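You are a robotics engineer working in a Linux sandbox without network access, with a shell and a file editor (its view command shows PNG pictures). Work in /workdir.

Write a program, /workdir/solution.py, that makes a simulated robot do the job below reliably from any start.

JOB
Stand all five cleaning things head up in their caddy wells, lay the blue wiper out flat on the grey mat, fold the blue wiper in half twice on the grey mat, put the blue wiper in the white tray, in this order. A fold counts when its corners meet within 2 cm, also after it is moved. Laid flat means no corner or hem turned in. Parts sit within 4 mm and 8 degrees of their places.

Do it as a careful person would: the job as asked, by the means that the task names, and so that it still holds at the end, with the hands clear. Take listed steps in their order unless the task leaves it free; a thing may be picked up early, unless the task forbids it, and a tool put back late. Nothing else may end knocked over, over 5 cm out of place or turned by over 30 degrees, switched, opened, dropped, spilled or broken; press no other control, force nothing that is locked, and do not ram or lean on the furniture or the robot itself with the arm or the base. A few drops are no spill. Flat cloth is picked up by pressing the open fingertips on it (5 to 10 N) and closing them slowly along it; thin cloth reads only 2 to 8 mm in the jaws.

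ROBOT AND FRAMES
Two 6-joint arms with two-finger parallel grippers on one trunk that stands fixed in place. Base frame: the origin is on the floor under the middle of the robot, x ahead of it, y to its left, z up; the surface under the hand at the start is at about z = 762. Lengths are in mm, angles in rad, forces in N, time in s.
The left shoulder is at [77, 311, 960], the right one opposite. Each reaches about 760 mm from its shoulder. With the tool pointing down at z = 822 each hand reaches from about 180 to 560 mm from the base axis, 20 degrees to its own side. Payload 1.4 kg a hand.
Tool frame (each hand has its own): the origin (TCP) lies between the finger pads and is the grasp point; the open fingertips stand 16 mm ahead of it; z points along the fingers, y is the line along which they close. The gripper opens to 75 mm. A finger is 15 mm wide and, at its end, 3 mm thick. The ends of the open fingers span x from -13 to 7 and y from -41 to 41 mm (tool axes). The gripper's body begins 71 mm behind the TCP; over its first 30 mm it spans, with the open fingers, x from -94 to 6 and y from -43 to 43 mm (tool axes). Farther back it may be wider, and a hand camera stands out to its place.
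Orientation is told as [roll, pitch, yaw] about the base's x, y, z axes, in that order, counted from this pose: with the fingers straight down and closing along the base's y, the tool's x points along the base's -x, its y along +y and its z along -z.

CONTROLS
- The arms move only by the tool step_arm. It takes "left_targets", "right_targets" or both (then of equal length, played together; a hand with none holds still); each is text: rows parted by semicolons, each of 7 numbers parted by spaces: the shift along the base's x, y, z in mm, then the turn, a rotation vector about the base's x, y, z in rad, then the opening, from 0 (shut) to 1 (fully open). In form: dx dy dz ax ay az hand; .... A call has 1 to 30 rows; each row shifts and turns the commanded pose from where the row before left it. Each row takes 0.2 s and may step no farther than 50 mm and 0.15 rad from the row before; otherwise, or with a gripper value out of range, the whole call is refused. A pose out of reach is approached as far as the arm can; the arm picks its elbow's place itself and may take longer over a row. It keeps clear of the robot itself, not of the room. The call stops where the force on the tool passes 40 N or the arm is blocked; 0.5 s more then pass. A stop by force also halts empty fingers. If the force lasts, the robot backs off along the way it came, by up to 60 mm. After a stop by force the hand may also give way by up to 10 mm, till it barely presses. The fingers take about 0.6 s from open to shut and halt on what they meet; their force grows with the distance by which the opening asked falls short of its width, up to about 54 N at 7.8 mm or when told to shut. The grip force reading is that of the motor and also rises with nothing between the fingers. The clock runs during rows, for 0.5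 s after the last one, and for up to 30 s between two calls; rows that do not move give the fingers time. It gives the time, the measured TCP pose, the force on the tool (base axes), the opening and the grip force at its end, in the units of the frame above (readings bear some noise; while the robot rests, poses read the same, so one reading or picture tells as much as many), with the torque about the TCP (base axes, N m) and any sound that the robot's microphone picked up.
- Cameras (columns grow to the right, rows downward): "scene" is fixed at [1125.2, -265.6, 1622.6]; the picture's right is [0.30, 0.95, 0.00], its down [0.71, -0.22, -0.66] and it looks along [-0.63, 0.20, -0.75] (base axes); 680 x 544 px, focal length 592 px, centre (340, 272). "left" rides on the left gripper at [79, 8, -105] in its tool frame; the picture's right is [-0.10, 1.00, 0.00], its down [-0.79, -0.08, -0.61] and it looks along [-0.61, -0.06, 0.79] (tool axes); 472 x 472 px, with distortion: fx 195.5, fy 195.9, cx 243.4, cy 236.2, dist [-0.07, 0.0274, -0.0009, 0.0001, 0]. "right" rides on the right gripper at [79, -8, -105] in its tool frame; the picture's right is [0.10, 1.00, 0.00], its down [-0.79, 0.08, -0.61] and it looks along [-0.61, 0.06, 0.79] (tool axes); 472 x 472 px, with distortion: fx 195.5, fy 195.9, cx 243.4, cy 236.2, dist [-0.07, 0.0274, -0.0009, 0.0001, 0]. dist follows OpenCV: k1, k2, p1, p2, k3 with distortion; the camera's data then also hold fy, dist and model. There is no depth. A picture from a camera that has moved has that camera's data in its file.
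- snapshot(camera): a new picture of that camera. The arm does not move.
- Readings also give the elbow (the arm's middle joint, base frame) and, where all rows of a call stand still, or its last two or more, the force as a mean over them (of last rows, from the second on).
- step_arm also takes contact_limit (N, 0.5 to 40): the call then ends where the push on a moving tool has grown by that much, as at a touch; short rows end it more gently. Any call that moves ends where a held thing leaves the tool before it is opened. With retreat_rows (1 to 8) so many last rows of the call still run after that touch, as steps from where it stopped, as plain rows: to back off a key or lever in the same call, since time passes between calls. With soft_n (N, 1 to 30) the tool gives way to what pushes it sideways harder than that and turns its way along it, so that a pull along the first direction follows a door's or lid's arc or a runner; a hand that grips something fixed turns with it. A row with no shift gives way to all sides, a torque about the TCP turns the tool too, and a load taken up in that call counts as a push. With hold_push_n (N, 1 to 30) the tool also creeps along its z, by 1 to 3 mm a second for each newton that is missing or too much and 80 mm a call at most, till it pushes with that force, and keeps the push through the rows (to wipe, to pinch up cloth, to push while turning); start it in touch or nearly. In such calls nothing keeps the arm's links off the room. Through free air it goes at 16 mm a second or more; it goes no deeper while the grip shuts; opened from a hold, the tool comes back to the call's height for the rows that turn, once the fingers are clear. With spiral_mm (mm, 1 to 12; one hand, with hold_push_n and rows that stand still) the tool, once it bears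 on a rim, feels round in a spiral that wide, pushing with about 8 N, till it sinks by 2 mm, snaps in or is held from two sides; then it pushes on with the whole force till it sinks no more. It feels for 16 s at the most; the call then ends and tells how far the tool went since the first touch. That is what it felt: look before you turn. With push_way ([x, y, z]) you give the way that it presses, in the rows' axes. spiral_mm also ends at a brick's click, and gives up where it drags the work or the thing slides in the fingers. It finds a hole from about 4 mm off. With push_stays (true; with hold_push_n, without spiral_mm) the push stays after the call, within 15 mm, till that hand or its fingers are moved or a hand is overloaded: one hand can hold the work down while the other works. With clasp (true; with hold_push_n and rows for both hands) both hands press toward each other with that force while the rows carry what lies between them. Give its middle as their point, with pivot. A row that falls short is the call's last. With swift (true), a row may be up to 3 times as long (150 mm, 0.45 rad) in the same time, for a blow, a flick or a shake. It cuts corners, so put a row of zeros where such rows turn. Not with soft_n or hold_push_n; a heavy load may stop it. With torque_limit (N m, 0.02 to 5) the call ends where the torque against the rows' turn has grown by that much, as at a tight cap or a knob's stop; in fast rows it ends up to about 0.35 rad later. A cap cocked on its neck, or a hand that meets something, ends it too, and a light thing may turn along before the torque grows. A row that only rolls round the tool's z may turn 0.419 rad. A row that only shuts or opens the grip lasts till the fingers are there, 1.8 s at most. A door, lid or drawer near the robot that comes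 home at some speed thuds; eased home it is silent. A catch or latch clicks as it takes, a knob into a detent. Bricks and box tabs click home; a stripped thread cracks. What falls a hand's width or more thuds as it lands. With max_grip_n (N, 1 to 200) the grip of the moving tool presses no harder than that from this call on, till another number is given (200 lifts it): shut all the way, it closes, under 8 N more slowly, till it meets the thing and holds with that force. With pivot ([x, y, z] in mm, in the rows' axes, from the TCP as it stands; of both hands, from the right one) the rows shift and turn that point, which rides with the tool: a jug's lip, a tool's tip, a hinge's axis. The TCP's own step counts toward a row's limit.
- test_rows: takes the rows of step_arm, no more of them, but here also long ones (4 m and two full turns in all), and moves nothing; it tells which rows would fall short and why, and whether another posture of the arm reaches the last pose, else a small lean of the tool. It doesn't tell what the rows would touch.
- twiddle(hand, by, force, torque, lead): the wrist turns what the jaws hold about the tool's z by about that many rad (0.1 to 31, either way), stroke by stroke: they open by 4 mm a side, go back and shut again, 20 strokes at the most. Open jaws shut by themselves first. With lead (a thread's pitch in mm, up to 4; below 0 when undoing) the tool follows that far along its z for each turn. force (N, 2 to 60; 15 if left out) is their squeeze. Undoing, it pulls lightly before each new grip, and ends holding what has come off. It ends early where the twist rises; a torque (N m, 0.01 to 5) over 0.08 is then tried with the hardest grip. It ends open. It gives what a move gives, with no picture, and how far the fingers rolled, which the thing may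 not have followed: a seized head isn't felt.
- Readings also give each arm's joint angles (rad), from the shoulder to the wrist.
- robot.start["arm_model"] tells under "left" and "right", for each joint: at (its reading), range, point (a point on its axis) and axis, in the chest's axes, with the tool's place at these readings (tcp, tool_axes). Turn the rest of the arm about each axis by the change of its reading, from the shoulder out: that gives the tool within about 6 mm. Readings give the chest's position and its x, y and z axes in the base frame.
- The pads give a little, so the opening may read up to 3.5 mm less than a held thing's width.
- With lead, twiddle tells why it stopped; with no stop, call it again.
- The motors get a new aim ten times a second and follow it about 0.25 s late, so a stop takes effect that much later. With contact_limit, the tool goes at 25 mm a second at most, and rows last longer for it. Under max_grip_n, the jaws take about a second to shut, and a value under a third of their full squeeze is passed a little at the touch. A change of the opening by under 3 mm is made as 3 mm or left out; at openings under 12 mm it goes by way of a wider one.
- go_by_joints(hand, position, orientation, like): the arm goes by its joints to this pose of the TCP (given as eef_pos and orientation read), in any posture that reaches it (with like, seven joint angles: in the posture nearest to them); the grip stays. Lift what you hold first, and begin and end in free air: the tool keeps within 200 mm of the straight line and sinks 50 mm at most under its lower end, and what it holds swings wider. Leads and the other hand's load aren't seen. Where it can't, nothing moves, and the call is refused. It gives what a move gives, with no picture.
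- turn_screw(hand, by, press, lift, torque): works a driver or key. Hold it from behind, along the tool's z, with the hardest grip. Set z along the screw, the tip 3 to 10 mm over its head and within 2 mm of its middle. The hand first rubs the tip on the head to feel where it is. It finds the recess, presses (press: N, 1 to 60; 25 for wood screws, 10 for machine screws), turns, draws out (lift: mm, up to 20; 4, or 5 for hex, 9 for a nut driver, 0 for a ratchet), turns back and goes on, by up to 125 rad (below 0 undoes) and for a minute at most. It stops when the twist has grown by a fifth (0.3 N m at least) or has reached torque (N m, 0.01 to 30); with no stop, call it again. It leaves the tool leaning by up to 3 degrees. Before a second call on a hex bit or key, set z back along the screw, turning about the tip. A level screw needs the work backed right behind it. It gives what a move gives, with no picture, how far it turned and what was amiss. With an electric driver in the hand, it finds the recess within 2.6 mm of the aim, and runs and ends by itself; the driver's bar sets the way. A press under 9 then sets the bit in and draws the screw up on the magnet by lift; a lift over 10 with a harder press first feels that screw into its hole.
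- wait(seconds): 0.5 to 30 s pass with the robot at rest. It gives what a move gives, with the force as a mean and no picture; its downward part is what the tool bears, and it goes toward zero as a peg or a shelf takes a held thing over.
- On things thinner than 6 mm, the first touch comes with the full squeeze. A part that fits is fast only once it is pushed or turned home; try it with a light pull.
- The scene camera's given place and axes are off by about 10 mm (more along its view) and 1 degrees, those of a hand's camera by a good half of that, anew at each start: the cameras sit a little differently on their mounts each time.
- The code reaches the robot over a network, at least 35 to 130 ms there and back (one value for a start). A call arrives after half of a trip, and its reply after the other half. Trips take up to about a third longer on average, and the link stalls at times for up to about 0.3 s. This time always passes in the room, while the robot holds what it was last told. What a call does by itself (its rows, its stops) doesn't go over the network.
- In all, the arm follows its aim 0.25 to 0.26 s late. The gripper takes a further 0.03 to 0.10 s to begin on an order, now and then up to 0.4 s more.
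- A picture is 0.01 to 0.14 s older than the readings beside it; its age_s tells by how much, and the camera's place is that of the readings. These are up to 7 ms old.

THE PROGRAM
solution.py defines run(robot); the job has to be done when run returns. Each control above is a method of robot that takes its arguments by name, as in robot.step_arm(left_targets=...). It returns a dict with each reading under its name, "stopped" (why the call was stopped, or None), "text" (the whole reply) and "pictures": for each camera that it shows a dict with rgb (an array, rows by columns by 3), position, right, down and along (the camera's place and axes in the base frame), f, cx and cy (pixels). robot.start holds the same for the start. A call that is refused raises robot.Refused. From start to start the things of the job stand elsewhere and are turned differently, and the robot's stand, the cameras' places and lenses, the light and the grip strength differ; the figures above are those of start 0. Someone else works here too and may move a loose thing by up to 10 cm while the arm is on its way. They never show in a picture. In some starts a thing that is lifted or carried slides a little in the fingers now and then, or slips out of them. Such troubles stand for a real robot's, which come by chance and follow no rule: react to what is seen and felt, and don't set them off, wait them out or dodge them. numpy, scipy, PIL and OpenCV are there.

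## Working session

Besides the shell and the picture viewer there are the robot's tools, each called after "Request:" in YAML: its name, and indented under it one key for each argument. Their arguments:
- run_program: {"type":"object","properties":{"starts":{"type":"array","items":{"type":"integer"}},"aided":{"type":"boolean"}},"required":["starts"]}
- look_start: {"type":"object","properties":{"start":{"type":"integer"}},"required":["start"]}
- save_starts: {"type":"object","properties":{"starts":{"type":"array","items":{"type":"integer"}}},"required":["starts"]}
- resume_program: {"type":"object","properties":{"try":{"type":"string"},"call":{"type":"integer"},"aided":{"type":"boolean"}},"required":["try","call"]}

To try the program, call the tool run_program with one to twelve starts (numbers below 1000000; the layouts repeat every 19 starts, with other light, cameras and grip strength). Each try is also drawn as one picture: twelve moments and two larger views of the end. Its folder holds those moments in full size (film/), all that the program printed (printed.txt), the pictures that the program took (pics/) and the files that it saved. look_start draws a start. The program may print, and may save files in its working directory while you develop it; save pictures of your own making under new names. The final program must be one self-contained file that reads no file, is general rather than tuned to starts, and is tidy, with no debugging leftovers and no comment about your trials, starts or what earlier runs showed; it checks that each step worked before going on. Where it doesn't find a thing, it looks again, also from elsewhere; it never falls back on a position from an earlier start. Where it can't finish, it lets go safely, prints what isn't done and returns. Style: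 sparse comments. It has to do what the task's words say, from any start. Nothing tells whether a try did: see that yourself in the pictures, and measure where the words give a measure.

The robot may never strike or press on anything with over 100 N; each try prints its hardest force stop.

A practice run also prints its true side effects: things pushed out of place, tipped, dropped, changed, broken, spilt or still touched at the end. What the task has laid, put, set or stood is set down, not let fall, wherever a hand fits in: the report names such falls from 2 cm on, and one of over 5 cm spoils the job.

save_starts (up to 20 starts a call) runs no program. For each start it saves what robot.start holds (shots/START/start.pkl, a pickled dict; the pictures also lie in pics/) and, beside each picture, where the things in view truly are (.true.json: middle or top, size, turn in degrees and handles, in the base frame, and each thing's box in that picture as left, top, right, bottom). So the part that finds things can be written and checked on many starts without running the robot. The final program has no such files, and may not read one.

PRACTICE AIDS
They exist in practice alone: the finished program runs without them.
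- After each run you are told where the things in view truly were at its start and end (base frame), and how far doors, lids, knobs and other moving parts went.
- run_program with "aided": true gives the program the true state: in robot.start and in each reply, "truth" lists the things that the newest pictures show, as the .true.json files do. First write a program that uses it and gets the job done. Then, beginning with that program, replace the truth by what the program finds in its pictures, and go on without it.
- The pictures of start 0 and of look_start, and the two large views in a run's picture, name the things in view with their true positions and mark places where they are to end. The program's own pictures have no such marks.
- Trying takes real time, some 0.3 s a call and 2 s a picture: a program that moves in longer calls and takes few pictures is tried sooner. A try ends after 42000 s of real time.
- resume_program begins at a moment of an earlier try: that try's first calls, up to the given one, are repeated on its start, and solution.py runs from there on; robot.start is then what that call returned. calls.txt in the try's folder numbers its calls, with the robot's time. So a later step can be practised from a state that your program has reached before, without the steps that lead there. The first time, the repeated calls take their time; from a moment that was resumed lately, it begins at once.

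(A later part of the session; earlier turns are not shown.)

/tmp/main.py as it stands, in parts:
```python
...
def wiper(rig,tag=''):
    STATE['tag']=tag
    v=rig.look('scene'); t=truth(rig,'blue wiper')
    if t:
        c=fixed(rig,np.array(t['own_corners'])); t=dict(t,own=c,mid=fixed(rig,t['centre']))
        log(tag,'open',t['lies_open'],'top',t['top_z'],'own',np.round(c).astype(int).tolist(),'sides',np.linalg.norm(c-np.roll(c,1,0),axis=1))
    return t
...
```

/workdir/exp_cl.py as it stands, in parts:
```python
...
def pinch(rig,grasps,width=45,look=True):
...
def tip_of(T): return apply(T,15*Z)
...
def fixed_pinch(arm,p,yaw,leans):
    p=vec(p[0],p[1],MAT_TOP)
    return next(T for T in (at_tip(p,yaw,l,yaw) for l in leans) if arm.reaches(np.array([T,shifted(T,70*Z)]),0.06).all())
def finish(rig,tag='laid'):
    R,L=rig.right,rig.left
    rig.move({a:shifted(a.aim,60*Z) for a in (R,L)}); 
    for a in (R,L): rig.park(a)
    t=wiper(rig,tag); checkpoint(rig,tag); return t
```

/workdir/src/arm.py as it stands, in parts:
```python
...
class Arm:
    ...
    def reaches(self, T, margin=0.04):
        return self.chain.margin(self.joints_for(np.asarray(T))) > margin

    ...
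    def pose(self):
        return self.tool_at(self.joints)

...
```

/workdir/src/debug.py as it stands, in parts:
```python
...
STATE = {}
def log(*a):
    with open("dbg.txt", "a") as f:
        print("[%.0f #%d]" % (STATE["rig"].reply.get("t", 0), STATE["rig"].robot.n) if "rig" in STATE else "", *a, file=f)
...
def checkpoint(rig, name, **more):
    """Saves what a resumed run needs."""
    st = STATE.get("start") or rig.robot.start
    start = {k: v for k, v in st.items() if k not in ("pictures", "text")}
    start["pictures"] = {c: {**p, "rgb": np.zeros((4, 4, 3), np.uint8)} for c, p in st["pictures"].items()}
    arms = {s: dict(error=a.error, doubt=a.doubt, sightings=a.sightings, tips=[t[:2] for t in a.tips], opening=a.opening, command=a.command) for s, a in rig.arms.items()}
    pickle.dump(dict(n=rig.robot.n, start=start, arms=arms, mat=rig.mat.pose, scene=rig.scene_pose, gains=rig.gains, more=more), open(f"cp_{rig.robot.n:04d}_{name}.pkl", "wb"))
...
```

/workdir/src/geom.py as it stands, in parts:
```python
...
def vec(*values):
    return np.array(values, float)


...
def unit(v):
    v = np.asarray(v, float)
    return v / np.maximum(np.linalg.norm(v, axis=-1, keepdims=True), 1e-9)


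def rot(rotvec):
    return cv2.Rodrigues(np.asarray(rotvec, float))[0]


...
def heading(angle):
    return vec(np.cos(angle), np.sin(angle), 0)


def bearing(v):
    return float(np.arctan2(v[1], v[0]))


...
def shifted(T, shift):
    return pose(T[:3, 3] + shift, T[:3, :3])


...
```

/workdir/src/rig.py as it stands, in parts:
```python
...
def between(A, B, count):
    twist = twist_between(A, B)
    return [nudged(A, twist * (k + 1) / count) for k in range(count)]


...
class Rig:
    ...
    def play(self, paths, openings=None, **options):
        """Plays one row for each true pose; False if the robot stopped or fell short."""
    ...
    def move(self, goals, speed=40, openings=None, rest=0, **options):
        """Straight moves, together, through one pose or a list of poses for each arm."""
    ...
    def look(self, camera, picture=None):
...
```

```bash
cd /workdir && cat src/arm.py src/rig.py
```

```text
FINGERTIP = vec(5.1, 39.1, 16.0)
# A finger is a triangular plate. Along the tool's z: its far edge and its half thickness.
FINGER = [(13.5, -9, 2), (8, -13, 2.5), (1, -19, 3.2), (-7, -26, 4.2), (-16, -35, 5.6), (-27, -48, 7.7),
          (-40, -66, 10.2), (-58, -94, 13.5)]


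def hand_balls(gap):
    """Balls (x, y, z, radius) that fill the hand, in the tool frame."""
    balls = [(x, way * (gap / 2 + r), z, r) for z, edge, r in FINGER for way in (-1, 1)
             for x in np.linspace(edge + r, 7 - r, 5)]
    balls += [(x, y, -87, 18) for x in (-82, -57, -32, -8) for y in (-28, 0, 28)]
    balls += [(-44, 0, z, 31) for z in (-110, -140, -170, -200)]
    return np.array(balls + [(5, 0, -123, 7), (25, 0, -123, 7), (45, 0, -123, 7), (81, 0, -121, 23)], float)


class Arm:
    """One arm, with a model of how its true pose departs from the readings, learned from its camera."""

    # Joint offsets, base shift and turn, camera shift and turn, sag, play.
    USUAL = np.r_[np.zeros(10), np.radians(-0.6), np.zeros(7), np.radians([0.05, 0.08, 0.4, 0.21, 0.17])]
    DOUBT = np.r_[np.radians([0.5, 0.5, 0.8, 4, 3, 4]), 18, 10, 4, np.radians([0.25, 0.6, 1.2]),
                  4, 4, 9, np.radians([0.45] * 3), np.radians([0.03, 0.06, 0.2, 0.15, 0.12])]

    def __init__(self, start, side):
        self.side, self.sign = side, 1 if side == "left" else -1
        self.chain = Chain(start, side)
        self.error, self.doubt = self.USUAL.copy(), np.diag(self.DOUBT ** 2)
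        self.sightings, self.tips = [], []
        self.opening = 1.0
        self.take(start)
        self.command = self.reading
        self.mount = inv(self.reading) @ View(start["pictures"][side]).told
        self.calibrate()

    def take(self, reply):
        get = lambda key: np.array(reply[f"{self.side}_{key}"], float)
        self.reading = pose(get("eef_pos"), Rotation.from_euler("xyz", get("orientation")).as_matrix() @ TOOL_DOWN)
        self.joints = self.chain.inverse(self.reading)
        self.force, self.gap, self.squeeze = get("contact_force"), float(get("finger_gap")), float(get("finger_force"))

    def slack(self, q, error):
        loads = self.chain.loads(q)
        slack = error[:6] + loads * np.r_[0, error[18:21], 0, 0]
        return slack + np.tanh(loads * 10) * np.r_[0, 0, 0, error[21:23], 0]

    def footing(self, error):
        return nudged(pose(self.chain.base), error[6:12]) @ pose(-self.chain.base)

    def tool_at(self, q, error=None):
        error = self.error if error is None else error
        return self.footing(error) @ self.chain.forward(q + self.slack(q, error))

    def true_mount(self, error=None):
        return self.mount @ nudged(np.eye(4), (self.error if error is None else error)[12:18])

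    def joints_for(self, T):
        q = self.chain.inverse(inv(self.footing(self.error)) @ T)
        return q - self.slack(q - self.slack(q, self.error), self.error)

    def reaches(self, T, margin=0.04):
        return self.chain.margin(self.joints_for(np.asarray(T))) > margin

    def balls(self, T, gap=None):
        """Centres and radii of balls that fill the hand and the arm at tool poses T."""
        hand = hand_balls(self.gap if gap is None else gap)
        T = np.asarray(T)
        points = self.chain.frames(self.joints_for(T))[1]
        links = [points[..., j, :] * (1 - f) + points[..., j + 1, :] * f for j in (1, 2) for f in (0.2, 0.4, 0.6, 0.8, 1)]
        links = np.stack(links + [points[..., 4, :], points[..., 0, :]], -2) + self.error[6:9]
        centres = hand[:, :3] @ np.swapaxes(T[..., :3, :3], -1, -2) + T[..., None, :3, 3]
        return np.concatenate([centres, links], -2), np.r_[hand[:, 3], [44] * 10, 52, 50]

    @property
    def pose(self):
        return self.tool_at(self.joints)

    @property
    def aim(self):
        return self.tool_at(self.chain.inverse(self.command))

    @property
    def tip(self):
        return apply(self.pose, 16 * Z)

    def camera_spread(self, q):
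        camera = lambda error: self.tool_at(q, error) @ self.true_mount(error)
        now = camera(self.error)
        J = np.array([twist_between(now, camera(self.error + step)) for step in np.diag(self.DOUBT) * 0.01]).T
        J /= self.DOUBT * 0.01
        return J @ self.doubt @ J.T + spread_of(0.7, 0.15)

    def add_sighting(self, view, q):
        noise = spread_of(0.4, 0.1)
        values, vectors = np.linalg.eigh(view.info @ np.linalg.inv(np.eye(6) + noise @ view.info))
        self.sightings.append((q, view.pose, (vectors * np.sqrt(np.maximum(values, 0))).T))

    def add_fingertips(self, view):
        """Measures the points of the open fingers where they stand against the mat."""
        for way in (-1, 1):
            point = FINGERTIP * vec(1, way, 1)
            u, v = np.round(view.pixels(apply(inv(self.true_mount()), point))).astype(int)
            patch = view.image[v - 24:v + 25, u - 22:u + 23].mean(2)
            dark = cv2.resize(patch, None, fx=4, fy=4, interpolation=cv2.INTER_CUBIC) < 0.68 * np.median(patch[:8])
            rows = np.flatnonzero(dark.any(1))
            if len(rows) and 8 < rows[0] < 170 and np.median(view.map("mat")[v - 24:v + 4, u - 22:u + 23]) > 0.7:
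                columns = np.nonzero(dark[rows[0]:rows[0] + 8])[1]
                if np.ptp(columns) < 32:
                    apex = (vec(columns.mean(), rows[0] - 0.5) + 0.5) / 4 - 0.5 + (u - 22, v - 24)
                    self.tips.append((point, apex, view.pixels))

    def calibrate(self):
        # In the middle of its field the grasp point is read nearly right, however the hand is tilted.
        middle = tool_pose((400, 280 * self.sign, 850))
        blank = (self.chain.inverse(middle), np.eye(4), np.zeros((6, 6)))
        q, seen, roots = (np.array(column) for column in zip(blank, *self.sightings))

        def misses(scaled):
            error = self.USUAL + scaled * self.DOUBT
            mount, tools = self.true_mount(error), self.tool_at(q, error)
            cameras = tools @ mount
            turn = Rotation.from_matrix(cameras[:, :3, :3] @ seen[:, :3, :3].transpose(0, 2, 1)).as_rotvec()
            twist = np.c_[cameras[:, :3, 3] - seen[:, :3, 3], turn]
            tips = [(pixels(apply(inv(mount), point)) - apex) / 0.6 for point, apex, pixels in self.tips]
            return np.r_[(roots @ twist[..., None]).ravel(), np.ravel(tips), (tools[0] - middle)[:3, 3] / 6, scaled]

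        first = (self.error - self.USUAL) / self.DOUBT
        fit = optimize.least_squares(misses, first, loss="soft_l1", f_scale=2.5, max_nfev=15)
        self.error = self.USUAL + fit.x * self.DOUBT
        self.doubt = np.linalg.inv(fit.jac.T @ fit.jac + 0.1 * np.eye(len(first))) * np.outer(self.DOUBT, self.DOUBT)
class Trouble(Exception):
    """Something that the current step can't cope with."""


def between(A, B, count):
    twist = twist_between(A, B)
    return [nudged(A, twist * (k + 1) / count) for k in range(count)]


def steps_for(A, B, speed):
    twist = twist_between(A, B)
    return max(1, int(np.ceil(max(norm(twist[:3]) / speed, norm(twist[3:]) * 335 / speed))))


def find_square(view, colour, half, z):
    """Pose of the level rectangle of this colour that stands out best from the table, with its score."""
    cell, best = 6.0, (-1.0, None)
    ticks = np.arange(-150, 151) * cell
    for yaw in np.radians(np.arange(-45, 45, 5)):
        frame = pose((450, 0, z), rot(yaw * Z))
        points = apply(frame, np.stack(np.meshgrid(ticks, ticks, [0], indexing="ij"), -1)[:, :, 0])
        own, table = (view.evidence(points, name)[0] for name in (colour, "table"))
        inner, outer = (tuple(np.round(2 * (np.array(half)[::-1] + more) / cell).astype(int) | 1) for more in (-3, 20))
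        total = lambda image, size: cv2.boxFilter(image, -1, size, normalize=False, borderType=cv2.BORDER_CONSTANT)
        ring = (total(table - own, outer) - total(table - own, inner)) / (np.prod(outer) - np.prod(inner))
        score = (total(own - table, inner) / np.prod(inner) + ring) / 2
        at = np.unravel_index(score.argmax(), score.shape)
        if score[at] > best[0]:
            best = (float(score[at]), pose(points[at], frame[:3, :3]))
    return best


class Rig:
    """The robot: motion in true poses, and pictures with true camera poses."""

    def __init__(self, robot):
        self.robot = robot
        self.arms = {side: Arm(robot.start, side) for side in SIDES}
        self.left, self.right = self.arms["left"], self.arms["right"]
        self.gains = {camera: vec(1.06, 1, 1) for camera in ("scene", *SIDES)}
        self.scene_pose = self.mat = None
        self.reply = robot.start

    def other(self, arm):
        return self.right if arm is self.left else self.left

    def note(self, reply):
        self.reply = reply
        for arm in self.arms.values():
            arm.take(reply)

    def wait(self, seconds):
        self.note(self.robot.wait(seconds=seconds))

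    def play(self, paths, openings=None, **options):
        """Plays one row for each true pose; False if the robot stopped or fell short."""
        count = max(len(path) for path in paths.values())
        commands, grips = {}, {}
        for arm, path in paths.items():
            path = np.array(list(path) + [path[-1]] * (count - len(path)))
            joints = arm.joints_for(path)
            if (arm.chain.margin(joints) < min(-0.03, arm.chain.margin(arm.joints) - 0.03)).any():
                raise Trouble(f"a move lies beyond the {arm.side} arm's reach")
            commands[arm] = arm.chain.forward(joints)
            grips[arm] = np.broadcast_to((openings or {}).get(arm, arm.opening), count)
        rows = {arm: [] for arm in paths}
        for k in range(count):
            before = {arm: commands[arm][k - 1] if k else arm.command for arm in paths}
            parts = max(steps_for(before[arm], commands[arm][k], 49) for arm in paths)
            for arm in paths:
                twist = twist_between(before[arm], commands[arm][k]) / parts
                twist[np.abs(twist) < vec(*[0.02] * 3, *[1e-4] * 3)] = 0
                rows[arm] += [np.r_[twist, grips[arm][k]]] * parts
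        for first in range(0, len(rows[arm]), 30):
            batch = {arm: rows[arm][first:first + 30] for arm in paths}
            text = {arm.side + "_targets": ";".join(" ".join(f"{v:.5f}" for v in row) for row in batch[arm]) for arm in paths}
            self.note(self.robot.step_arm(**text, **options))
            stopped = self.reply["stopped"] or any("out of reach" in key for key in self.reply)
            for arm in paths:
                arm.opening = batch[arm][-1][6]
                for row in batch[arm]:
                    arm.command = nudged(arm.command, row[:6])
                if stopped or "hold_push_n" in options or "soft_n" in options:
                    arm.command = arm.reading
            if stopped:
                log("stopped", self.reply["stopped"], [self.reply[key] for key in self.reply if "out of reach" in key])  #DBG
                return False
        return True

    def move(self, goals, speed=40, openings=None, rest=0, **options):
        """Straight moves, together, through one pose or a list of poses for each arm."""
        stops = {arm: [arm.aim] + list(np.reshape(goal, (-1, 4, 4))) for arm, goal in goals.items()}
        paths = {arm: [] for arm in goals}
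        for k in range(1, len(next(iter(stops.values())))):
            count = max(steps_for(way[k - 1], way[k], speed) for way in stops.values())
            for arm, way in stops.items():
                paths[arm] += between(way[k - 1], way[k], count)
        return self.play({arm: path + path[-1:] * rest for arm, path in paths.items()}, openings, **options)

    def swing(self, arm, goal, openings=None):
        """A move along which the joints turn evenly."""
        path = self.joint_path(arm, arm.aim, goal)
        return self.play({arm: path}, openings)

    def joint_path(self, arm, start, goal, speed=42):
        first, last = arm.joints_for(np.array([start, goal]))
        rough = arm.tool_at(np.linspace(first, last, 7))
        count = max(steps_for(a, b, speed / 6) for a, b in zip(rough, rough[1:]))
        return arm.tool_at(np.linspace(first, last, count + 1)[1:])

    def grip(self, openings, rows=1, **options):
        still = {arm: [arm.aim] * rows for arm in openings}
        ramps = {arm: np.linspace(arm.opening, value, rows + 1)[1:] for arm, value in openings.items()}
        return self.play(still, ramps, **options)

    def look(self, camera, picture=None):
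        picture = picture or self.robot.snapshot(camera=camera)["pictures"][camera]
        view = View(picture, self.gains[camera])
        view.name = camera
        if camera in self.arms:
            arm = self.arms[camera]
            view.pose = arm.pose @ arm.true_mount()
        elif self.scene_pose is not None:
            view.pose = self.scene_pose
        record(self, view, picture)  #DBG
        return view

    def balance(self, view):
        ticks = np.linspace(-0.9, 0.9, 25)
        points = apply(self.mat.pose, np.stack(np.meshgrid(*np.outer(MAT_HALF, ticks), [0]), -1).reshape(-1, 3))
        pixels = view.project(points)
        colours = view.sample(pixels[view.shows(pixels)])
        colours = colours[likeness(colours, "white") > 0.1]
        if len(colours) > 40:
            grey = np.median(colours, 0)
            self.gains[view.name] = self.gains[view.name] * (140 if view.name == "scene" else grey[1]) / grey

    def find_mat(self):
        """Finds the mat, which then is the landmark for all cameras."""
        view = self.look("scene")
        score, place = find_square(view, "white", MAT_HALF, MAT_TOP)
        self.mat = Body(MAT, place, spread_of((15, 15, 0.01), (0.001, 0.001, 4)))
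        self.balance(view)
        view = self.look("scene")
        view.spread = spread_of(10, 0.7)
        align([view], [self.mat], (14, 8, 4, 2, 2))
        self.mat.spread, self.scene_pose = None, view.pose
        return score > 0.3 and self.mat.share > 0.5

    def learn(self, arm):
        """Takes a picture with the hand's camera and improves the arm's model from the mat in it."""
        view = self.look(arm.side)
        self.register(arm, view)
        return view

    def register(self, arm, view):
        view.spread = arm.camera_spread(arm.joints)
        doubt = np.sqrt(np.diag(view.spread))
        reach = min(40, 3 + 2 * doubt[:3].max() + 450 * doubt[3:].max())
        told = view.pose
        if not arm.sightings:
            view.pose = shifted(told, self.mat.pose[:3, 3] - find_square(view, "white", MAT_HALF, MAT_TOP)[1][:3, 3])
        align([view], [self.mat], [r for r in (40, 28, 18, 12, 8, 5) if r <= 1.4 * reach] + [3, 2, 2])
        view.spread = None
        log("register", arm.side, "reach %.0f found %.0f share %.2f" % (reach, self.mat.found, self.mat.share),  #DBG
            twist_between(told, view.pose) * vec(1, 1, 1, 57.3, 57.3, 57.3))  #DBG
        if self.mat.found < 50 or self.mat.share < 0.45:
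            view.pose = told
            return False
        if not self.left.sightings + self.right.sightings:
            # The hand knows its place better than the scene camera knows the mat's.
            shift = (arm.reading - view.pose @ inv(arm.mount))[:3, 3] * vec(1, 1, 0)
            view.pose, self.mat.pose, self.scene_pose = (shifted(T, shift) for T in (view.pose, self.mat.pose, self.scene_pose))
        arm.add_sighting(view, arm.joints)
        arm.calibrate()
        return True

    def calibrate(self, arm):
        """Shows the mat to the hand's camera from several postures."""
        centre, side = self.mat.pose[:3, 3], arm.sign
        looks = [(-20, 20, 235, 0.0, 0.15, 0.0), (10, 110, 200, -0.9, 0.3, -0.6), (30, -40, 180, 0.7, 0.35, 0.0),
                 (110, 90, 190, -1.5, 0.55, 0.0), (-70, 120, 170, -0.5, 0.5, -1.6), (-60, 10, 240, 0.2, 0.55, 0.2),
                 (-40, 170, 230, -1.3, 0.3, 1.0)]
        for x, y, z, yaw, lean, way in looks:
            place = centre + vec(x, y * side, z)
            place[0] = max(place[0], 350)
            for back in range(0, 200, 20):
                goal = tool_pose(place - back * unit((place - arm.chain.base) * vec(1, 1, 0)), yaw * side, lean, way * side)
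                if arm.reaches(goal, 0.08):
                    self.swing(arm, goal, {arm: 1.0})
                    self.wait(0.5)
                    view = self.look(arm.side)
                    if self.register(arm, view):
                        if len(arm.sightings) == 1:
                            self.balance(view)
                        arm.add_fingertips(view)
                    break
        if len(arm.sightings) < 3:
            raise Trouble(f"the {arm.side} hand's camera could not be calibrated on the mat")
        arm.calibrate()

    def park(self, arm):
        self.swing(arm, tool_pose((270, 440 * arm.sign, 1010), 0.5 * arm.sign, 0.15, 0.6 * arm.sign))
```

```bash
cd /workdir && cat exp_lib.py exp_cl.py exp_c3.py exp_f3.py b.sh build.py dev.py sh.py
```

```text
def setup(robot):
    if RESUME: return restore(robot)[0]
    rig=Rig(Spy(robot)); rig.find_mat()
    rig.park(rig.left)
    for arm in (rig.right,rig.left):
        rig.calibrate(arm); e=arm.error
        log(arm.side,len(arm.sightings),len(arm.tips),np.degrees(e[:6]),e[6:9],np.degrees(e[9:12]),e[12:15],np.degrees(e[15:18]))
        rig.park(arm)
    checkpoint(rig,'cal')
    return rig
def fixed(rig,p):
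    c=np.array(next(t for t in rig.robot.start['truth'] if t['name']=='grey mat')['top']); c[2]=MAT_TOP
    return apply(rig.mat.pose@inv(pose(c)),p)
def wiper(rig,tag=''):
    STATE['tag']=tag
    v=rig.look('scene'); t=truth(rig,'blue wiper')
    if t:
        c=fixed(rig,np.array(t['own_corners'])); t=dict(t,own=c,mid=fixed(rig,t['centre']))
        log(tag,'open',t['lies_open'],'top',t['top_z'],'own',np.round(c).astype(int).tolist(),'sides',np.linalg.norm(c-np.roll(c,1,0),axis=1))
    return t
def run(robot):
    import traceback
    rig=setup(robot)
    try: main(rig)
    except Exception: log(traceback.format_exc()[-700:]); print('EXCEPTION')
    dump(rig)
def pinch_poses(arm,point,inward):
    out=[]
    for yaw in inward+np.radians(np.arange(0,360,15)):
        for lean in (0,0.1,0.2,0.3,0.4,0.5,0.6,-0.1,-0.2,-0.3,-0.4):
            T=at_tip(point,yaw,lean,yaw)
            if arm.reaches(np.array([T,shifted(T,70*Z)]),0.1).all():
                out.append((abs(wrap(yaw-inward,np.pi))+0.3*abs(wrap(yaw-inward))/np.pi+abs(lean),yaw,T)); break
    return sorted(out,key=lambda o:o[0])
def press(rig,grasps,force=8.5):
    depth={a:11 for a in grasps}
    for k in range(3):
        rig.move({a:shifted(T,-depth[a]*Z) for a,T in grasps.items()},8)
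        short={a:force-a.force[2] for a in grasps}
        if max(short.values())<1.5: break
        depth={a:depth[a]+np.clip(short[a]/0.45,0,14) for a in grasps}
    for a in grasps: log('pressed',a.side,k,'%.0f'%depth[a],a.tip,a.force)
def pinch(rig,grasps,width=45,look=True):
    STATE['tag']='pinch'
    for arm,T in grasps.items(): rig.swing(arm,shifted(T,70*Z),{arm:width/75})
    rig.move({a:shifted(T,10*Z) for a,T in grasps.items()},25)
    press(rig,grasps)
    if look:
        for a in grasps: rig.look(a.side)
    rig.grip({a:0.0 for a in grasps},6)
    rig.move({a:shifted(T,25*Z) for a,T in grasps.items()},12)
    for a in grasps: log('lift',a.side,a.tip,a.force,'GAP',a.gap,a.squeeze)
    if look:
        for a in grasps: rig.look(a.side)
    return all(a.gap>0.5 for a in grasps)
def tip_of(T): return apply(T,15*Z)
def yaw_of(T):
    z=T[:3,2]; axis=np.cross(z,-Z); R=rot(unit(axis)*np.arctan2(norm(axis),-z[2]))@T[:3,:3]
    return bearing(-R[:,0])
def carry(rig,ways,yaws=None,speed=25,**options):
    """ways: arm -> list of tip points"""
    ways={a:np.array([tip_of(a.aim),*w]) for a,w in ways.items()}
    steps=np.max([np.linalg.norm(np.diff(w,axis=0),axis=1) for w in ways.values()],0)+1e-3
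    at=np.r_[0,np.cumsum(steps)]; n=max(1,int(np.ceil(at[-1]/speed))); s=np.linspace(0,at[-1],n+1)
    paths={}
    for a,w in ways.items():
        tips=np.stack([np.interp(s,at,w[:,k]) for k in range(3)],1)
        y0=yaw_of(a.aim); radial=bearing(tips[0]-a.chain.base); y0=radial+wrap(y0-radial)
        y=np.linspace(y0,y0 if not yaws else yaws[a],n+1)
        paths[a]=stances(a,tips,y)[1:]
    return rig.play(paths,**options)
def pair_poses(rig,spots):
    """spots: arm -> (point,inward)"""
    R,L=rig.right,rig.left
    turn=wrap(np.pi/2-bearing(spots[L][0]-spots[R][0]))
    opts={}
    for a in (R,L):
        o=[]
        for cost,yaw,T in pinch_poses(a,*spots[a]):
            end=wrap(yaw+turn)*-a.sign
            o.append((cost+0.7*abs(end-np.clip(end,-0.5,0.7)),T))
        opts[a]=sorted(o,key=lambda x:x[0])[:12]
    bl=L.balls(np.array([o[1] for o in opts[L]]),36); br=R.balls(np.array([o[1] for o in opts[R]]),36)
    gaps=apart((bl[0][:,None],bl[1]),(br[0][None],br[1]))
    cost=np.array([o[0] for o in opts[L]])[:,None]+np.array([o[0] for o in opts[R]])[None]+100*(gaps<20)
    i,j=np.unravel_index(cost.argmin(),cost.shape); log('pair cost',cost[i,j],'gap',gaps[i,j])
    g={L:opts[L][i][1],R:opts[R][j][1]}
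    ends={a:np.clip(wrap(yaw_of(g[a])+turn)*-a.sign,-0.5,0.7)*-a.sign for a in g}
    return g,ends
def spread_by(rig,ks,t,tag='',inset=22,width=45):
    R,L=rig.right,rig.left; m=rig.mat.pose[:3,3]; own=t['own']
    g={}
    for arm,k in zip((R,L),ks):
        inward=bearing(t['mid']-own[k]); p=own[k]+heading(inward)*inset; p[2]=MAT_TOP
        g[arm]=(p,inward)
    g,ends=pair_poses(rig,g); log([(a.side,yaw_of(g[a]),ends[a]) for a in g])
    if not pinch(rig,g,width): return
    sep=norm(R.tip-L.tip); log('sep',sep)
    c=vec(480,m[1],1090)
    carry(rig,{a:[tip_of(a.aim)+120*Z,c+Y*a.sign*min(sep,230)/2] for a in (R,L)},ends,30)
    for w in range(240,400,20):
        carry(rig,{a:[c+Y*a.sign*w/2] for a in (R,L)})
        got=norm(R.tip-L.tip); log('w',w,got,R.force,L.force,R.gap,L.gap)
        if w-got>14: break
    wiper(rig,'hang'); checkpoint(rig,'hang',w=got)
    w=got
    xf=m[0]+160
    carry(rig,{a:[vec(xf,m[1]+a.sign*w/2,1070)] for a in (R,L)}); wiper(rig,'far')
    carry(rig,{a:[vec(xf-x,m[1]+a.sign*w/2,z) for x,z in ((40,1035),(150,920),(260,810),(300,772))] for a in (R,L)},speed=20); wiper(rig,'down')
    rig.grip({R:0.4,L:0.4},3); wiper(rig,'open'); rig.move({a:shifted(a.aim,60*Z) for a in (R,L)}); 
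    for a in (R,L): rig.park(a)
    t=wiper(rig,'laid'); checkpoint(rig,'laid')
    return t
def trial(rig,arm,p,yaw,width,push,rows=6,tag='',lean=None,lift=30):
    STATE['tag']=None
    p=vec(p[0],p[1],MAT_TOP)
    T=next(T for T in (at_tip(p,yaw,l,yaw) for l in ((0,0.1,-0.1,0.2,-0.2,0.3,-0.3,0.4,0.5) if lean is None else (lean,))) if arm.reaches(np.array([T,shifted(T,50*Z)]),0.06).all())
    rig.swing(arm,shifted(T,45*Z),{arm:width/75}); rig.move({arm:shifted(T,8*Z)},25)
    depth=push/0.55-2
    rig.move({arm:shifted(T,-depth*Z)},8); a=(arm.tip-p,arm.force[2])
    STATE['tag']='t '+tag; rig.look(arm.side)
    rig.grip({arm:0.0},rows); b=(arm.tip-p,arm.force[2],arm.gap)
    rig.move({arm:shifted(T,lift*Z)},12); rig.look(arm.side)
    log(tag,'w',width,'push',push,'rows',rows,'lean %.0f'%np.degrees(np.arccos(-T[2,2])),'pressed',*a,'shut',*b,'GAP',arm.gap)
    rig.move({arm:shifted(T,6*Z)},12); rig.grip({arm:width/75},3); rig.move({arm:shifted(T,45*Z)})
def hem_grasps(rig,cr,cl,body,along=20,inside=6):
    """corners for right and left hand, body: a point of the cloth's body"""
    R,L=rig.right,rig.left
    u=unit((cl-cr)*vec(1,1,0)); n=np.cross(Z,u); n*=np.sign(n@(body-cr))
    g={}
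    for arm,c,s in ((R,cr,1),(L,cl,-1)):
        p=c+s*u*along+n*inside; p[2]=MAT_TOP; g[arm]=(p,bearing(n))
    return pair_poses(rig,g)
def stretch(rig,c,w0):
    R,L=rig.right,rig.left
    for w in np.arange(w0,420,20):
        carry(rig,{a:[c+Y*a.sign*w/2] for a in (R,L)})
        got=norm(R.tip-L.tip)
        if w-got>12: break
    log('w',w,got,R.gap,L.gap)
    return got
def lay(rig,w,way,xend,H=290,zend=767):
    R,L=rig.right,rig.left; m=rig.mat.pose[:3,3]
    pts=[(370,H+12),(330,H-18),(190,H-170),(100,H-250),(60,20),(0,zend-MAT_TOP)]
    P=lambda a,d,h:vec(np.clip(xend-way*d,240,680),m[1]+a.sign*w/2,MAT_TOP+h)
    carry(rig,{a:[P(a,*pts[0])] for a in (R,L)}); wiper(rig,'far')
    carry(rig,{a:[P(a,*p) for p in pts[1:3]] for a in (R,L)},speed=20); wiper(rig,'mid')
    carry(rig,{a:[P(a,*p) for p in pts[3:]] for a in (R,L)},speed=20); wiper(rig,'down')
    STATE['tag']='down'; rig.look('right')
    rig.grip({R:0.12,L:0.12},2); wiper(rig,'down'); rig.look('right')
    rig.play({a:between(a.aim,shifted(a.aim,Y*a.sign*45),6) for a in (R,L)},{a:np.linspace(0.18,0.5,6) for a in (R,L)}); rig.look('right')
    rig.move({a:shifted(a.aim,60*Z) for a in (R,L)}); 
    for a in (R,L): rig.park(a)
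    t=wiper(rig,'laid'); checkpoint(rig,'laid')
    return t
def fixed_pinch(arm,p,yaw,leans):
    p=vec(p[0],p[1],MAT_TOP)
    return next(T for T in (at_tip(p,yaw,l,yaw) for l in leans) if arm.reaches(np.array([T,shifted(T,70*Z)]),0.06).all())
def finish(rig,tag='laid'):
    R,L=rig.right,rig.left
    rig.move({a:shifted(a.aim,60*Z) for a in (R,L)}); 
    for a in (R,L): rig.park(a)
    t=wiper(rig,tag); checkpoint(rig,tag); return t
def main(rig):
    R,L=rig.right,rig.left; m=rig.mat.pose[:3,3]
    t=wiper(rig,'begin'); own=t['own']
    g,ends=hem_grasps(rig,own[1],own[2],t['mid'],inside=9)
    if not pinch(rig,g): return
    c=vec(400,m[1],1090); sep=norm(R.tip-L.tip)
    carry(rig,{a:[tip_of(a.aim)+120*Z,c+Y*a.sign*sep/2] for a in (R,L)},ends,30)
    w=stretch(rig,c,sep+10); wiper(rig,'hang'); checkpoint(rig,'hang',w=w)
    lay(rig,w,1,m[0]+130)
def main(rig):
    R,L=rig.right,rig.left; m=rig.mat.pose[:3,3]
    t=wiper(rig,'begin'); own=t['own']
    pr,pl=(own[0]+own[1])/2,(own[2]+own[3])/2; u=unit((pl-pr)*vec(1,1,0))
    g={R:fixed_pinch(R,pr+u*12,bearing(u),(0.3,)),L:fixed_pinch(L,pl-u*12,bearing(-u),(0.3,))}
    if not pinch(rig,g): return
    up=lambda d:{a:shifted(g[a],d) for a in g}
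    rig.move(up(Z*90),20); wiper(rig,'hang')
    rig.move(up(Z*165+X*40),20); wiper(rig,'hang'); checkpoint(rig,'hang')
    rig.move({a:[shifted(g[a],vec(x,0,z)) for x,z in ((30,145),(0,135),(-60,70),(-100,25),(-140,6))] for a in g},15); wiper(rig,'down')
    STATE['tag']='down'; rig.look('right')
    rig.play({a:between(a.aim,shifted(a.aim,Y*a.sign*40+5*Z),6) for a in (R,L)},{a:np.linspace(0.1,0.3,6) for a in (R,L)})
    finish(rig)
#!/bin/bash
# b.sh "a.py b.py" [checkpoint glob]
cat /workdir/exp_lib.py $1 > /tmp/main.py; python3 /workdir/build.py /tmp/main.py "${@:2}"
import sys,re,base64,zlib,glob
# build.py main.py [final | checkpoint-file]: concatenates the parts
parts=open('/workdir/parts.txt').read().split()
final=len(sys.argv)>2 and sys.argv[2]=='final'
txt=[open(f'/workdir/src/{p}.py').read().rstrip('\n') for p in parts if not(final and p=='debug')]+[open(sys.argv[1]).read().rstrip('\n')]
s='\n\n\n'.join(txt)+'\n'
if final: s=''.join(l for l in s.splitlines(True) if '#DBG' not in l)
elif len(sys.argv)>2:
    f=sorted(glob.glob(sys.argv[2]))[-1]; print('resume from',f)
    s=s.replace('RESUME = None','RESUME = %r'%base64.b64encode(zlib.compress(open(f,'rb').read())))
open('/workdir/solution.py','w').write(s); compile(s,'solution.py','exec')
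import pickle,sys,glob,os,json
for f in open('/workdir/parts.txt').read().split(): exec(open(f'/workdir/src/{f}.py').read())
np.set_printoptions(precision=2,suppress=True,linewidth=170)
def save(name,im): cv2.imwrite('/workdir/v/'+name+'.png',np.ascontiguousarray(im[...,::-1]) if im.ndim==3 else im)
def grid(ims,nc):
    H=max(i.shape[0] for i in ims);W=max(i.shape[1] for i in ims); nr=(len(ims)+nc-1)//nc
    M=np.zeros((nr*H,nc*W,3),np.uint8)
    for k,im in enumerate(ims):
        if im.ndim==2: im=np.dstack([im]*3)
        M[k//nc*H:k//nc*H+im.shape[0],k%nc*W:k%nc*W+im.shape[1]]=im
    return M
def dots(im,px,col,s=1,r=1):
    for p in np.asarray(px).reshape(-1,2):
        if np.abs(p).max()<5000: cv2.circle(im,(int(round((p[0]+.5)*s-.5)),int(round((p[1]+.5)*s-.5))),r,col,-1)
def up(im,s): return cv2.resize(im,None,fx=s,fy=s,interpolation=cv2.INTER_CUBIC)
def truth_pose(t):
    n=t['name']; c=np.array(t['centre']); L=t['size'][2]; yaw=np.radians(t['yaw'])
    R=rot(yaw*Z)
    if t['tilt']>45: R=R@rot(np.pi/2*X)
    return pose(c-R[:,2]*L/2,R)
def tdict(tr): return {t['name'].replace('cleaning gel','gel'):t for t in tr}
def outline_im(v,bodies,s=3,reach=2,box=None,others=()):
    im=up(np.clip(v.image,0,255).astype(np.uint8),s); allp=[]
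    for b in bodies:
        p=b.shape.outline(apply(inv(b.pose),v.eye))[0]; w=apply(b.pose,p); w=w[~hidden(w,v.eye,[x for x in (*bodies,*others) if x.shape.length>3])]
        px=v.project(w); px=px[v.shows(px)]; allp.append(px); dots(im,px,(255,0,0),s)
        m=match_outline(v,b,reach,[x for x in (*bodies,*others) if x.shape.length>3])
        if m is not None: dots(im,m[1],(0,255,0),s)
    if box=='auto':
        a=np.concatenate(allp)
        if len(a): lo=np.maximum(a.min(0)-12,0).astype(int); hi=(a.max(0)+12).astype(int); im=im[lo[1]*s:hi[1]*s,lo[0]*s:hi[0]*s]
    return im
def load_run(d):
    D=pickle.load(open(d+'/log.pkl','rb'))
    files={}
    for f in sorted(glob.glob(d+'/pics/*.png')):
        b=os.path.basename(f)
        if not b.startswith('000'): files.setdefault(b[4:-4],[]).append(f)
    cnt={}
    for e in D['log']:
        cnt[e['cam']]=cnt.get(e['cam'],0)+1
    idx={c:len(files[c])-cnt[c] for c in cnt}
    for e in D['log']:
        e['file']=files[e['cam']][idx[e['cam']]]; idx[e['cam']]+=1
    return D
def view_of(e):
    v=View({**e['lens'],'rgb':cv2.imread(e['file'])[...,::-1]},e['gain']); v.pose=e['pose']; v.name=e['cam']; return v
def lines(im,px,col,s=1,closed=False,w=1):
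    cv2.polylines(im,[np.round(((np.asarray(px)+.5)*s-.5)*16).astype(np.int32)],closed,col,w,cv2.LINE_AA,4)
def text(im,t,p=(3,14),col=(255,255,0),sc=0.45):
    cv2.putText(im,str(t),(int(p[0]),int(p[1])),cv2.FONT_HERSHEY_SIMPLEX,sc,col,1,cv2.LINE_AA)
def fixed_of(D,p):
    c=np.array(next(t for t in D['start']['truth'] if t['name']=='grey mat')['top']); c[2]=MAT_TOP
    return apply(D['mat']@inv(pose(c)),p)
def top_view(v,centre,half=240,cell=1.0,z=763):
    a=np.arange(half,-half,-cell); P=np.zeros((len(a),len(a),3)); P[...,0]=centre[0]+a[:,None]; P[...,1]=centre[1]+a[None,:]; P[...,2]=z
    return np.clip(v.sample(v.project(P)),0,255).astype(np.uint8), (lambda p:(np.array(centre[:2])+half-np.asarray(p)[...,:2])[...,::-1]/cell)
def cloth_sheet(d,tags=None,top=True,cell=1.3,cams=('scene',)):
    D=load_run(d); ims=[]
    for e in D['log']:
        if e['cam'] not in cams or not e['tag'] or (tags and not any(e['tag'].startswith(t) for t in tags)): continue
        v=view_of(e); t=tdict(e['truth'] or []).get('blue wiper')
        if top: im,f=top_view(v,D['mat'][:3,3],cell=cell)
        else: im=np.clip(v.image,0,255).astype(np.uint8); f=v.project
        im=np.ascontiguousarray(im)
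        if t:
            c=fixed_of(D,np.array(t['own_corners']))
            for k,p in enumerate(c):
                q=f(v.on_level(v.project(p),763)) if top else f(p); dots(im,q,(255,0,0),r=2); text(im,k,q+3,(255,60,60))
        text(im,f"{d[5:]} #{e['n']} {e['tag']} "+(str(t['lies_open']) if t else '')); ims.append(im)
    return ims
exec(open('dev.py').read())
# sh.py run tags(comma) [ncols] [scale]: crops round the wiper
D=load_run('runs/'+sys.argv[1]); tags=sys.argv[2].split(','); s=float(sys.argv[4]) if len(sys.argv)>4 else 2; ims=[]
for e in D['log']:
    if not e['tag'] or not any(e['tag'].startswith(t) for t in tags): continue
    v=view_of(e); t=tdict(e['truth'] or []).get('blue wiper'); im=np.clip(v.image*1.15,0,255).astype(np.uint8)
    if e['cam']=='scene':
        im=up(im,s); m=v.project(D['mat'][:3,3]).astype(int)
        if t: px=v.project(fixed_of(D,np.array(t['own_corners']))); m=px.mean(0).astype(int); dots(im,px,(255,0,0),s,2)
        m=np.clip(m,(130,110),(550,434)); im=np.ascontiguousarray(im[int((m[1]-110)*s):int((m[1]+110)*s),int((m[0]-130)*s):int((m[0]+130)*s)])
    else:
        im=np.ascontiguousarray(up(im,s)[int(110*s):int(330*s),int(110*s):int(370*s)])
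    text(im,f"#{e['n']} {e['cam']} {e['tag']} "+(str(t['lies_open']) if t else '')); ims.append(im)
save('a',grid(ims,int(sys.argv[3]) if len(sys.argv)>3 else 4))
```

View /workdir/start0/pics/000_scene.png

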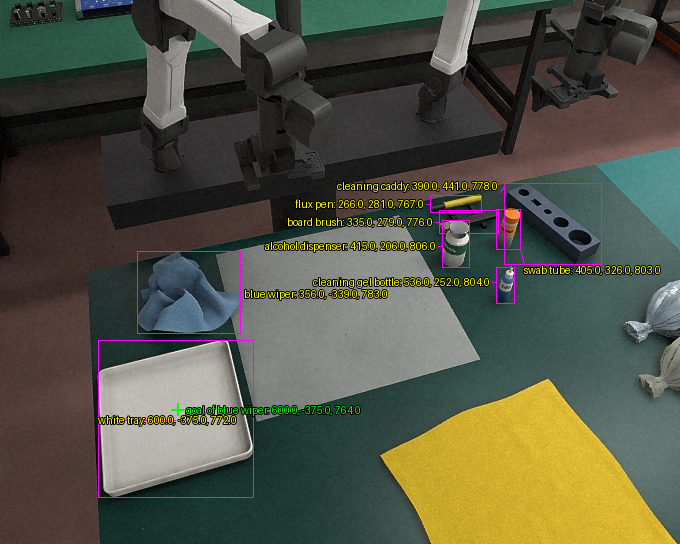

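```bash
cd /workdir && python3 - <<'E'
import json
t=json.load(open('shots/0/pics/000_scene.true.json')) if __import__('os').path.exists('shots/0/pics/000_scene.true.json') else None
import glob
print(glob.glob('shots/0/**/*',recursive=True))
if t:
    for x in (t if isinstance(t,list) else t.get('things',t)):
        print({k:v for k,v in x.items() if k!='box'})
E
ls runs/019_start0 runs/018_start0 | head -40; cat runs/019_start0/dbg.txt
```

```text
['shots/0/start.pkl', 'shots/0/pics', 'shots/0/pics/000_scene.png', 'shots/0/pics/000_left.json', 'shots/0/pics/000_left.png', 'shots/0/pics/000_scene.json', 'shots/0/pics/000_scene.true.json', 'shots/0/pics/000_right.true.json', 'shots/0/pics/000_right.png', 'shots/0/pics/000_left.true.json', 'shots/0/pics/000_right.json']
{'name': 'cleaning caddy', 'centre': [390.0, 441.0, 778.0], 'size': [212.0, 58.0, 36.0], 'yaw': -166.0, 'tilt': 0, 'foot_top_z': [760.0, 796.0]}
{'name': 'alcohol dispenser', 'centre': [415.0, 206.0, 806.0], 'size': [44.0, 44.0, 92.0], 'yaw': 11.0, 'tilt': 0, 'foot_top_z': [760.0, 852.0]}
{'name': 'swab tube', 'centre': [405.0, 326.0, 803.0], 'size': [31.0, 31.0, 86.0], 'yaw': 45.0, 'tilt': 0, 'foot_top_z': [760.0, 846.0]}
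{'name': 'flux pen', 'centre': [266.0, 281.0, 767.0], 'size': [15.0, 15.0, 120.0], 'yaw': 1.0, 'tilt': 90, 'foot_top_z': [759.0, 776.0]}
{'name': 'board brush', 'centre': [335.0, 279.0, 776.0], 'size': [20.0, 12.0, 129.0], 'yaw': 3.0, 'tilt': 90, 'foot_top_z': [770.0, 782.0]}
{'name': 'cleaning gel bottle', 'centre': [536.0, 252.0, 804.0], 'size': [22.0, 22.0, 88.0], 'yaw': 68.0, 'tilt': 0, 'foot_top_z': [760.0, 848.0]}
{'name': 'blue wiper', 'centre': [356.0, -339.0, 783.0], 'corners': [[260.0, -319.0, 793.0], [380.0, -414.0, 766.0], [443.0, -372.0, 790.0], [383.0, -223.0, 763.0]], 'top_z': 828.0, 'own_corners': [[290.0, -286.0, 769.0], [348.0, -405.0, 761.0], [368.0, -409.0, 761.0], [383.0, -223.0, 763.0]], 'lies_open': 0.27}
{'name': 'grey mat', 'top': [455.0, -50.0, 762.0], 'size': [396.0, 386.0], 'yaw': -90.0}
{'name': 'wiper tray', 'top': [600.0, -375.0, 764.0], 'size': [210.0, 210.0], 'yaw': -90.0}
{'name': 'white tray', 'centre': [600.0, -375.0, 772.0], 'size': [220.0, 220.0, 25.0], 'yaw': -90.0, 'tilt': 0, 'foot_top_z': [760.0, 785.0]}
runs/018_start0:
calls.txt
cp_0178_hang.pkl
cp_0194_laid.pkl
dbg.txt
film
film.png
log.pkl
pics
printed.txt
solution.py

runs/019_start0:
calls.txt
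dbg.txt
film
film.png
log.pkl
pics
printed.txt
solution.py
[292 #195] begin open 0.98 top 781.0 own [[294, -189, 776], [581, -206, 777], [617, 65, 763], [333, 88, 781]] sides [279.9 287.6 273.9 285.7]
[304 #201] pressed right 2 16 [ 443.  -186.6  763.8] [-1.9 -1.4  9.9]
[304 #201] pressed left 2 16 [476.6  64.4 764.7] [1.  1.7 9.1]
[309 #205] lift right [ 439.1 -185.7  785.5] [ 0.5 -0.4 -1.3] GAP 1.9 51.7
[309 #205] lift left [470.5  67.4 777.8] [-0.3 -0.5 -0.9] GAP 1.9 49.7
[311 #209] hang open 0.6 top 860.0 own [[353, -203, 775], [527, -199, 777], [553, 80, 763], [377, 76, 780]] sides [280.2 174.  279.7 176.8]
[311 #209] Traceback (most recent call last):
  File "solution.py", line 936, in run
    try: main(rig)
         ~~~~^^^^^
  File "solution.py", line 1084, in main
    rig.move(up(Z*165+X*40),20); wiper(rig,'hang'); checkpoint(rig,'hang')
    ~~~~~~~~^^^^^^^^^^^^^^^^^^^
  File "solution.py", line 805, in move
    return self.play({arm: path + path[-1:] * rest for arm, path in paths.items()}, openings, **options)
           ~~~~~~~~~^^^^^^^^^^^^^^^^^^^^^^^^^^^^^^^^^^^^^^^^^^^^^^^^^^^^^^^^^^^^^^^^^^^^^^^^^^^^^^^^^^^^
  File "solution.py", line 770, in play
    raise Trouble(f"a move lies beyond the {arm.side} arm's reach")
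<run_path>.Trouble: a move lies beyond the left arm's reach
```

```bash
cd /workdir && cat > exp_f3.py <<'E'
def main(rig):
    R,L=rig.right,rig.left; m=rig.mat.pose[:3,3]
    t=wiper(rig,'begin'); own=t['own']
    pr,pl=(own[0]+own[1])/2,(own[2]+own[3])/2; u=unit((pl-pr)*vec(1,1,0))
    g={R:fixed_pinch(R,pr+u*12,bearing(u),(0.0,0.1,0.2,0.3,)),L:fixed_pinch(L,pl-u*12,bearing(-u),(0.0,0.1,0.2,0.3,))}
    g={R:fixed_pinch(R,pr+u*12,bearing(u),(0.3,)),L:fixed_pinch(L,pl-u*12,bearing(-u),(0.3,))}
    if not pinch(rig,g): return
    up=lambda d:{a:shifted(g[a],d) for a in g}
    rig.move(up(Z*90),20); wiper(rig,'hang')
    def go(*pts,speed=15):
        paths={}
        for a in g:
            out=[]
            for x,z in pts:
                T=shifted(g[a],vec(x,0,z)); way=bearing(T[:3,3]-a.chain.base)
                for lean in np.arange(0,1,0.05):
                    U=pose(T[:3,3],rot(lean*np.cross(heading(way),Z))@T[:3,:3]); U=shifted(U,tip_of(T)-tip_of(U))
                    if a.reaches(U,0.08): break
                out.append(U)
            paths[a]=out; log(a.side,lean)
        rig.move(paths,speed)
    go((0,160)); wiper(rig,'hang')
    go((60,160)); wiper(rig,'hang'); checkpoint(rig,'hang')
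    go((60,145),(30,135),(-30,70)); wiper(rig,'hang'); go((-70,25),(-110,6)); wiper(rig,'down')
    STATE['tag']='down'; rig.look('right')
    rig.play({a:between(a.aim,shifted(a.aim,Y*a.sign*40+5*Z),6) for a in (R,L)},{a:np.linspace(0.1,0.3,6) for a in (R,L)})
    finish(rig)
E
./b.sh "exp_cl.py exp_f3.py" 'runs/018_start0/cp_*laid.pkl'
```

```text
resume from runs/018_start0/cp_0194_laid.pkl
```

Request:
resume_program:
  try: "018_start0"
  call: 194
  aided: true

```text
start 0: the program ran to its end; ended at 329 s after 27 calls; force stops 0; side effects: none; picture: runs/020_start0/film.png
truly, at the start (base frame, mm): cleaning caddy middle [390.0, 441.0, 778.0], turned -166.0 degrees; alcohol dispenser middle [415.0, 206.0, 806.0], turned 11.0 degrees; swab tube middle [405.0, 326.0, 803.0], turned 45.0 degrees; flux pen middle [266.0, 281.0, 767.0], turned 1.0 degrees; board brush middle [335.0, 279.0, 776.0], turned 3.0 degrees; cleaning gel bottle middle [536.0, 252.0, 804.0], turned 68.0 degrees; blue wiper middle [356.0, -339.0, 783.0], its own corners [[290.0, -286.0, 769.0], [348.0, -405.0, 761.0], [368.0, -409.0, 761.0], [383.0, -223.0, 763.0]], 27% lying open; grey mat top [455.0, -50.0, 762.0], turned -90.0 degrees; wiper tray top [600.0, -375.0, 764.0], turned -90.0 degrees; white tray middle [600.0, -375.0, 772.0], turned -90.0 degrees
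truly, at the end (base frame, mm): cleaning caddy middle [390.0, 441.0, 778.0], turned -166.0 degrees; alcohol dispenser middle [415.0, 206.0, 806.0], turned 11.0 degrees; swab tube middle [405.0, 326.0, 803.0], turned 45.0 degrees; flux pen middle [266.0, 281.0, 767.0], turned 1.0 degrees; board brush middle [335.0, 279.0, 776.0], turned 3.0 degrees; cleaning gel bottle middle [536.0, 252.0, 804.0], turned 68.0 degrees; blue wiper middle [403.0, -58.0, 766.0], its own corners [[452.0, -216.0, 763.0], [457.0, -195.0, 782.0], [481.0, 83.0, 765.0], [480.0, 75.0, 763.0]], 50% lying open; grey mat top [455.0, -50.0, 762.0], turned -90.0 degrees; wiper tray top [600.0, -375.0, 764.0], turned -90.0 degrees; white tray middle [600.0, -375.0, 772.0], turned -90.0 degrees
```

```bash
cd /workdir && rm -f v/a.png; cat runs/020_start0/dbg.txt; python3 sh.py 020_start0 begin,hang,down,laid 3 2
```

```text
[292 #195] begin open 0.98 top 781.0 own [[294, -189, 776], [581, -206, 777], [617, 65, 763], [333, 88, 781]] sides [279.9 287.6 273.9 285.7]
[302 #199] pressed right 0 11 [ 442.6 -186.5  764.6] [-0.4  0.1  7.4]
[302 #199] pressed left 0 11 [476.1  64.  765.1] [0.2 0.5 8.3]
[307 #203] lift right [ 438.6 -186.5  784.5] [-0.1  0.5 -0.1] GAP 1.9 52.5
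[307 #203] lift left [470.9  65.9 778.6] [-0.1  0.  -1.1] GAP 1.9 52.1
[309 #207] hang open 0.58 top 861.0 own [[355, -204, 775], [525, -198, 777], [548, 81, 763], [376, 75, 780]] sides [279.9 170.1 279.4 172.9]
[309 #207] right 0.0
[309 #207] left 0.0
[311 #209] hang open 0.1 top 930.0 own [[429, -209, 788], [465, -189, 786], [475, 89, 797], [446, 67, 779]] sides [276.8  42.1 278.4  40.6]
[311 #209] right 0.0
[311 #209] left 0.15000000000000002
[312 #211] hang open 0.12 top 935.0 own [[481, -211, 795], [520, -191, 790], [549, 85, 796], [510, 64, 776]] sides [277.4  45.  276.7  48.2]
[312 #211] right 0.0
[312 #211] left 0.0
[315 #213] hang open 0.35 top 843.0 own [[492, -219, 763], [505, -194, 777], [526, 79, 763], [518, 65, 763]] sides [285.4  31.9 274.2  16.1]
[315 #213] right 0.0
[315 #213] left 0.0
[318 #215] down open 0.48 top 786.0 own [[462, -220, 763], [465, -200, 781], [482, 79, 763], [482, 71, 763]] sides [291.8  27.2 280.2   8. ]
[329 #221] laid open 0.5 top 788.0 own [[457, -207, 763], [462, -186, 782], [485, 92, 765], [484, 84, 763]] sides [292.3  28.8 279.6   8.3]
```

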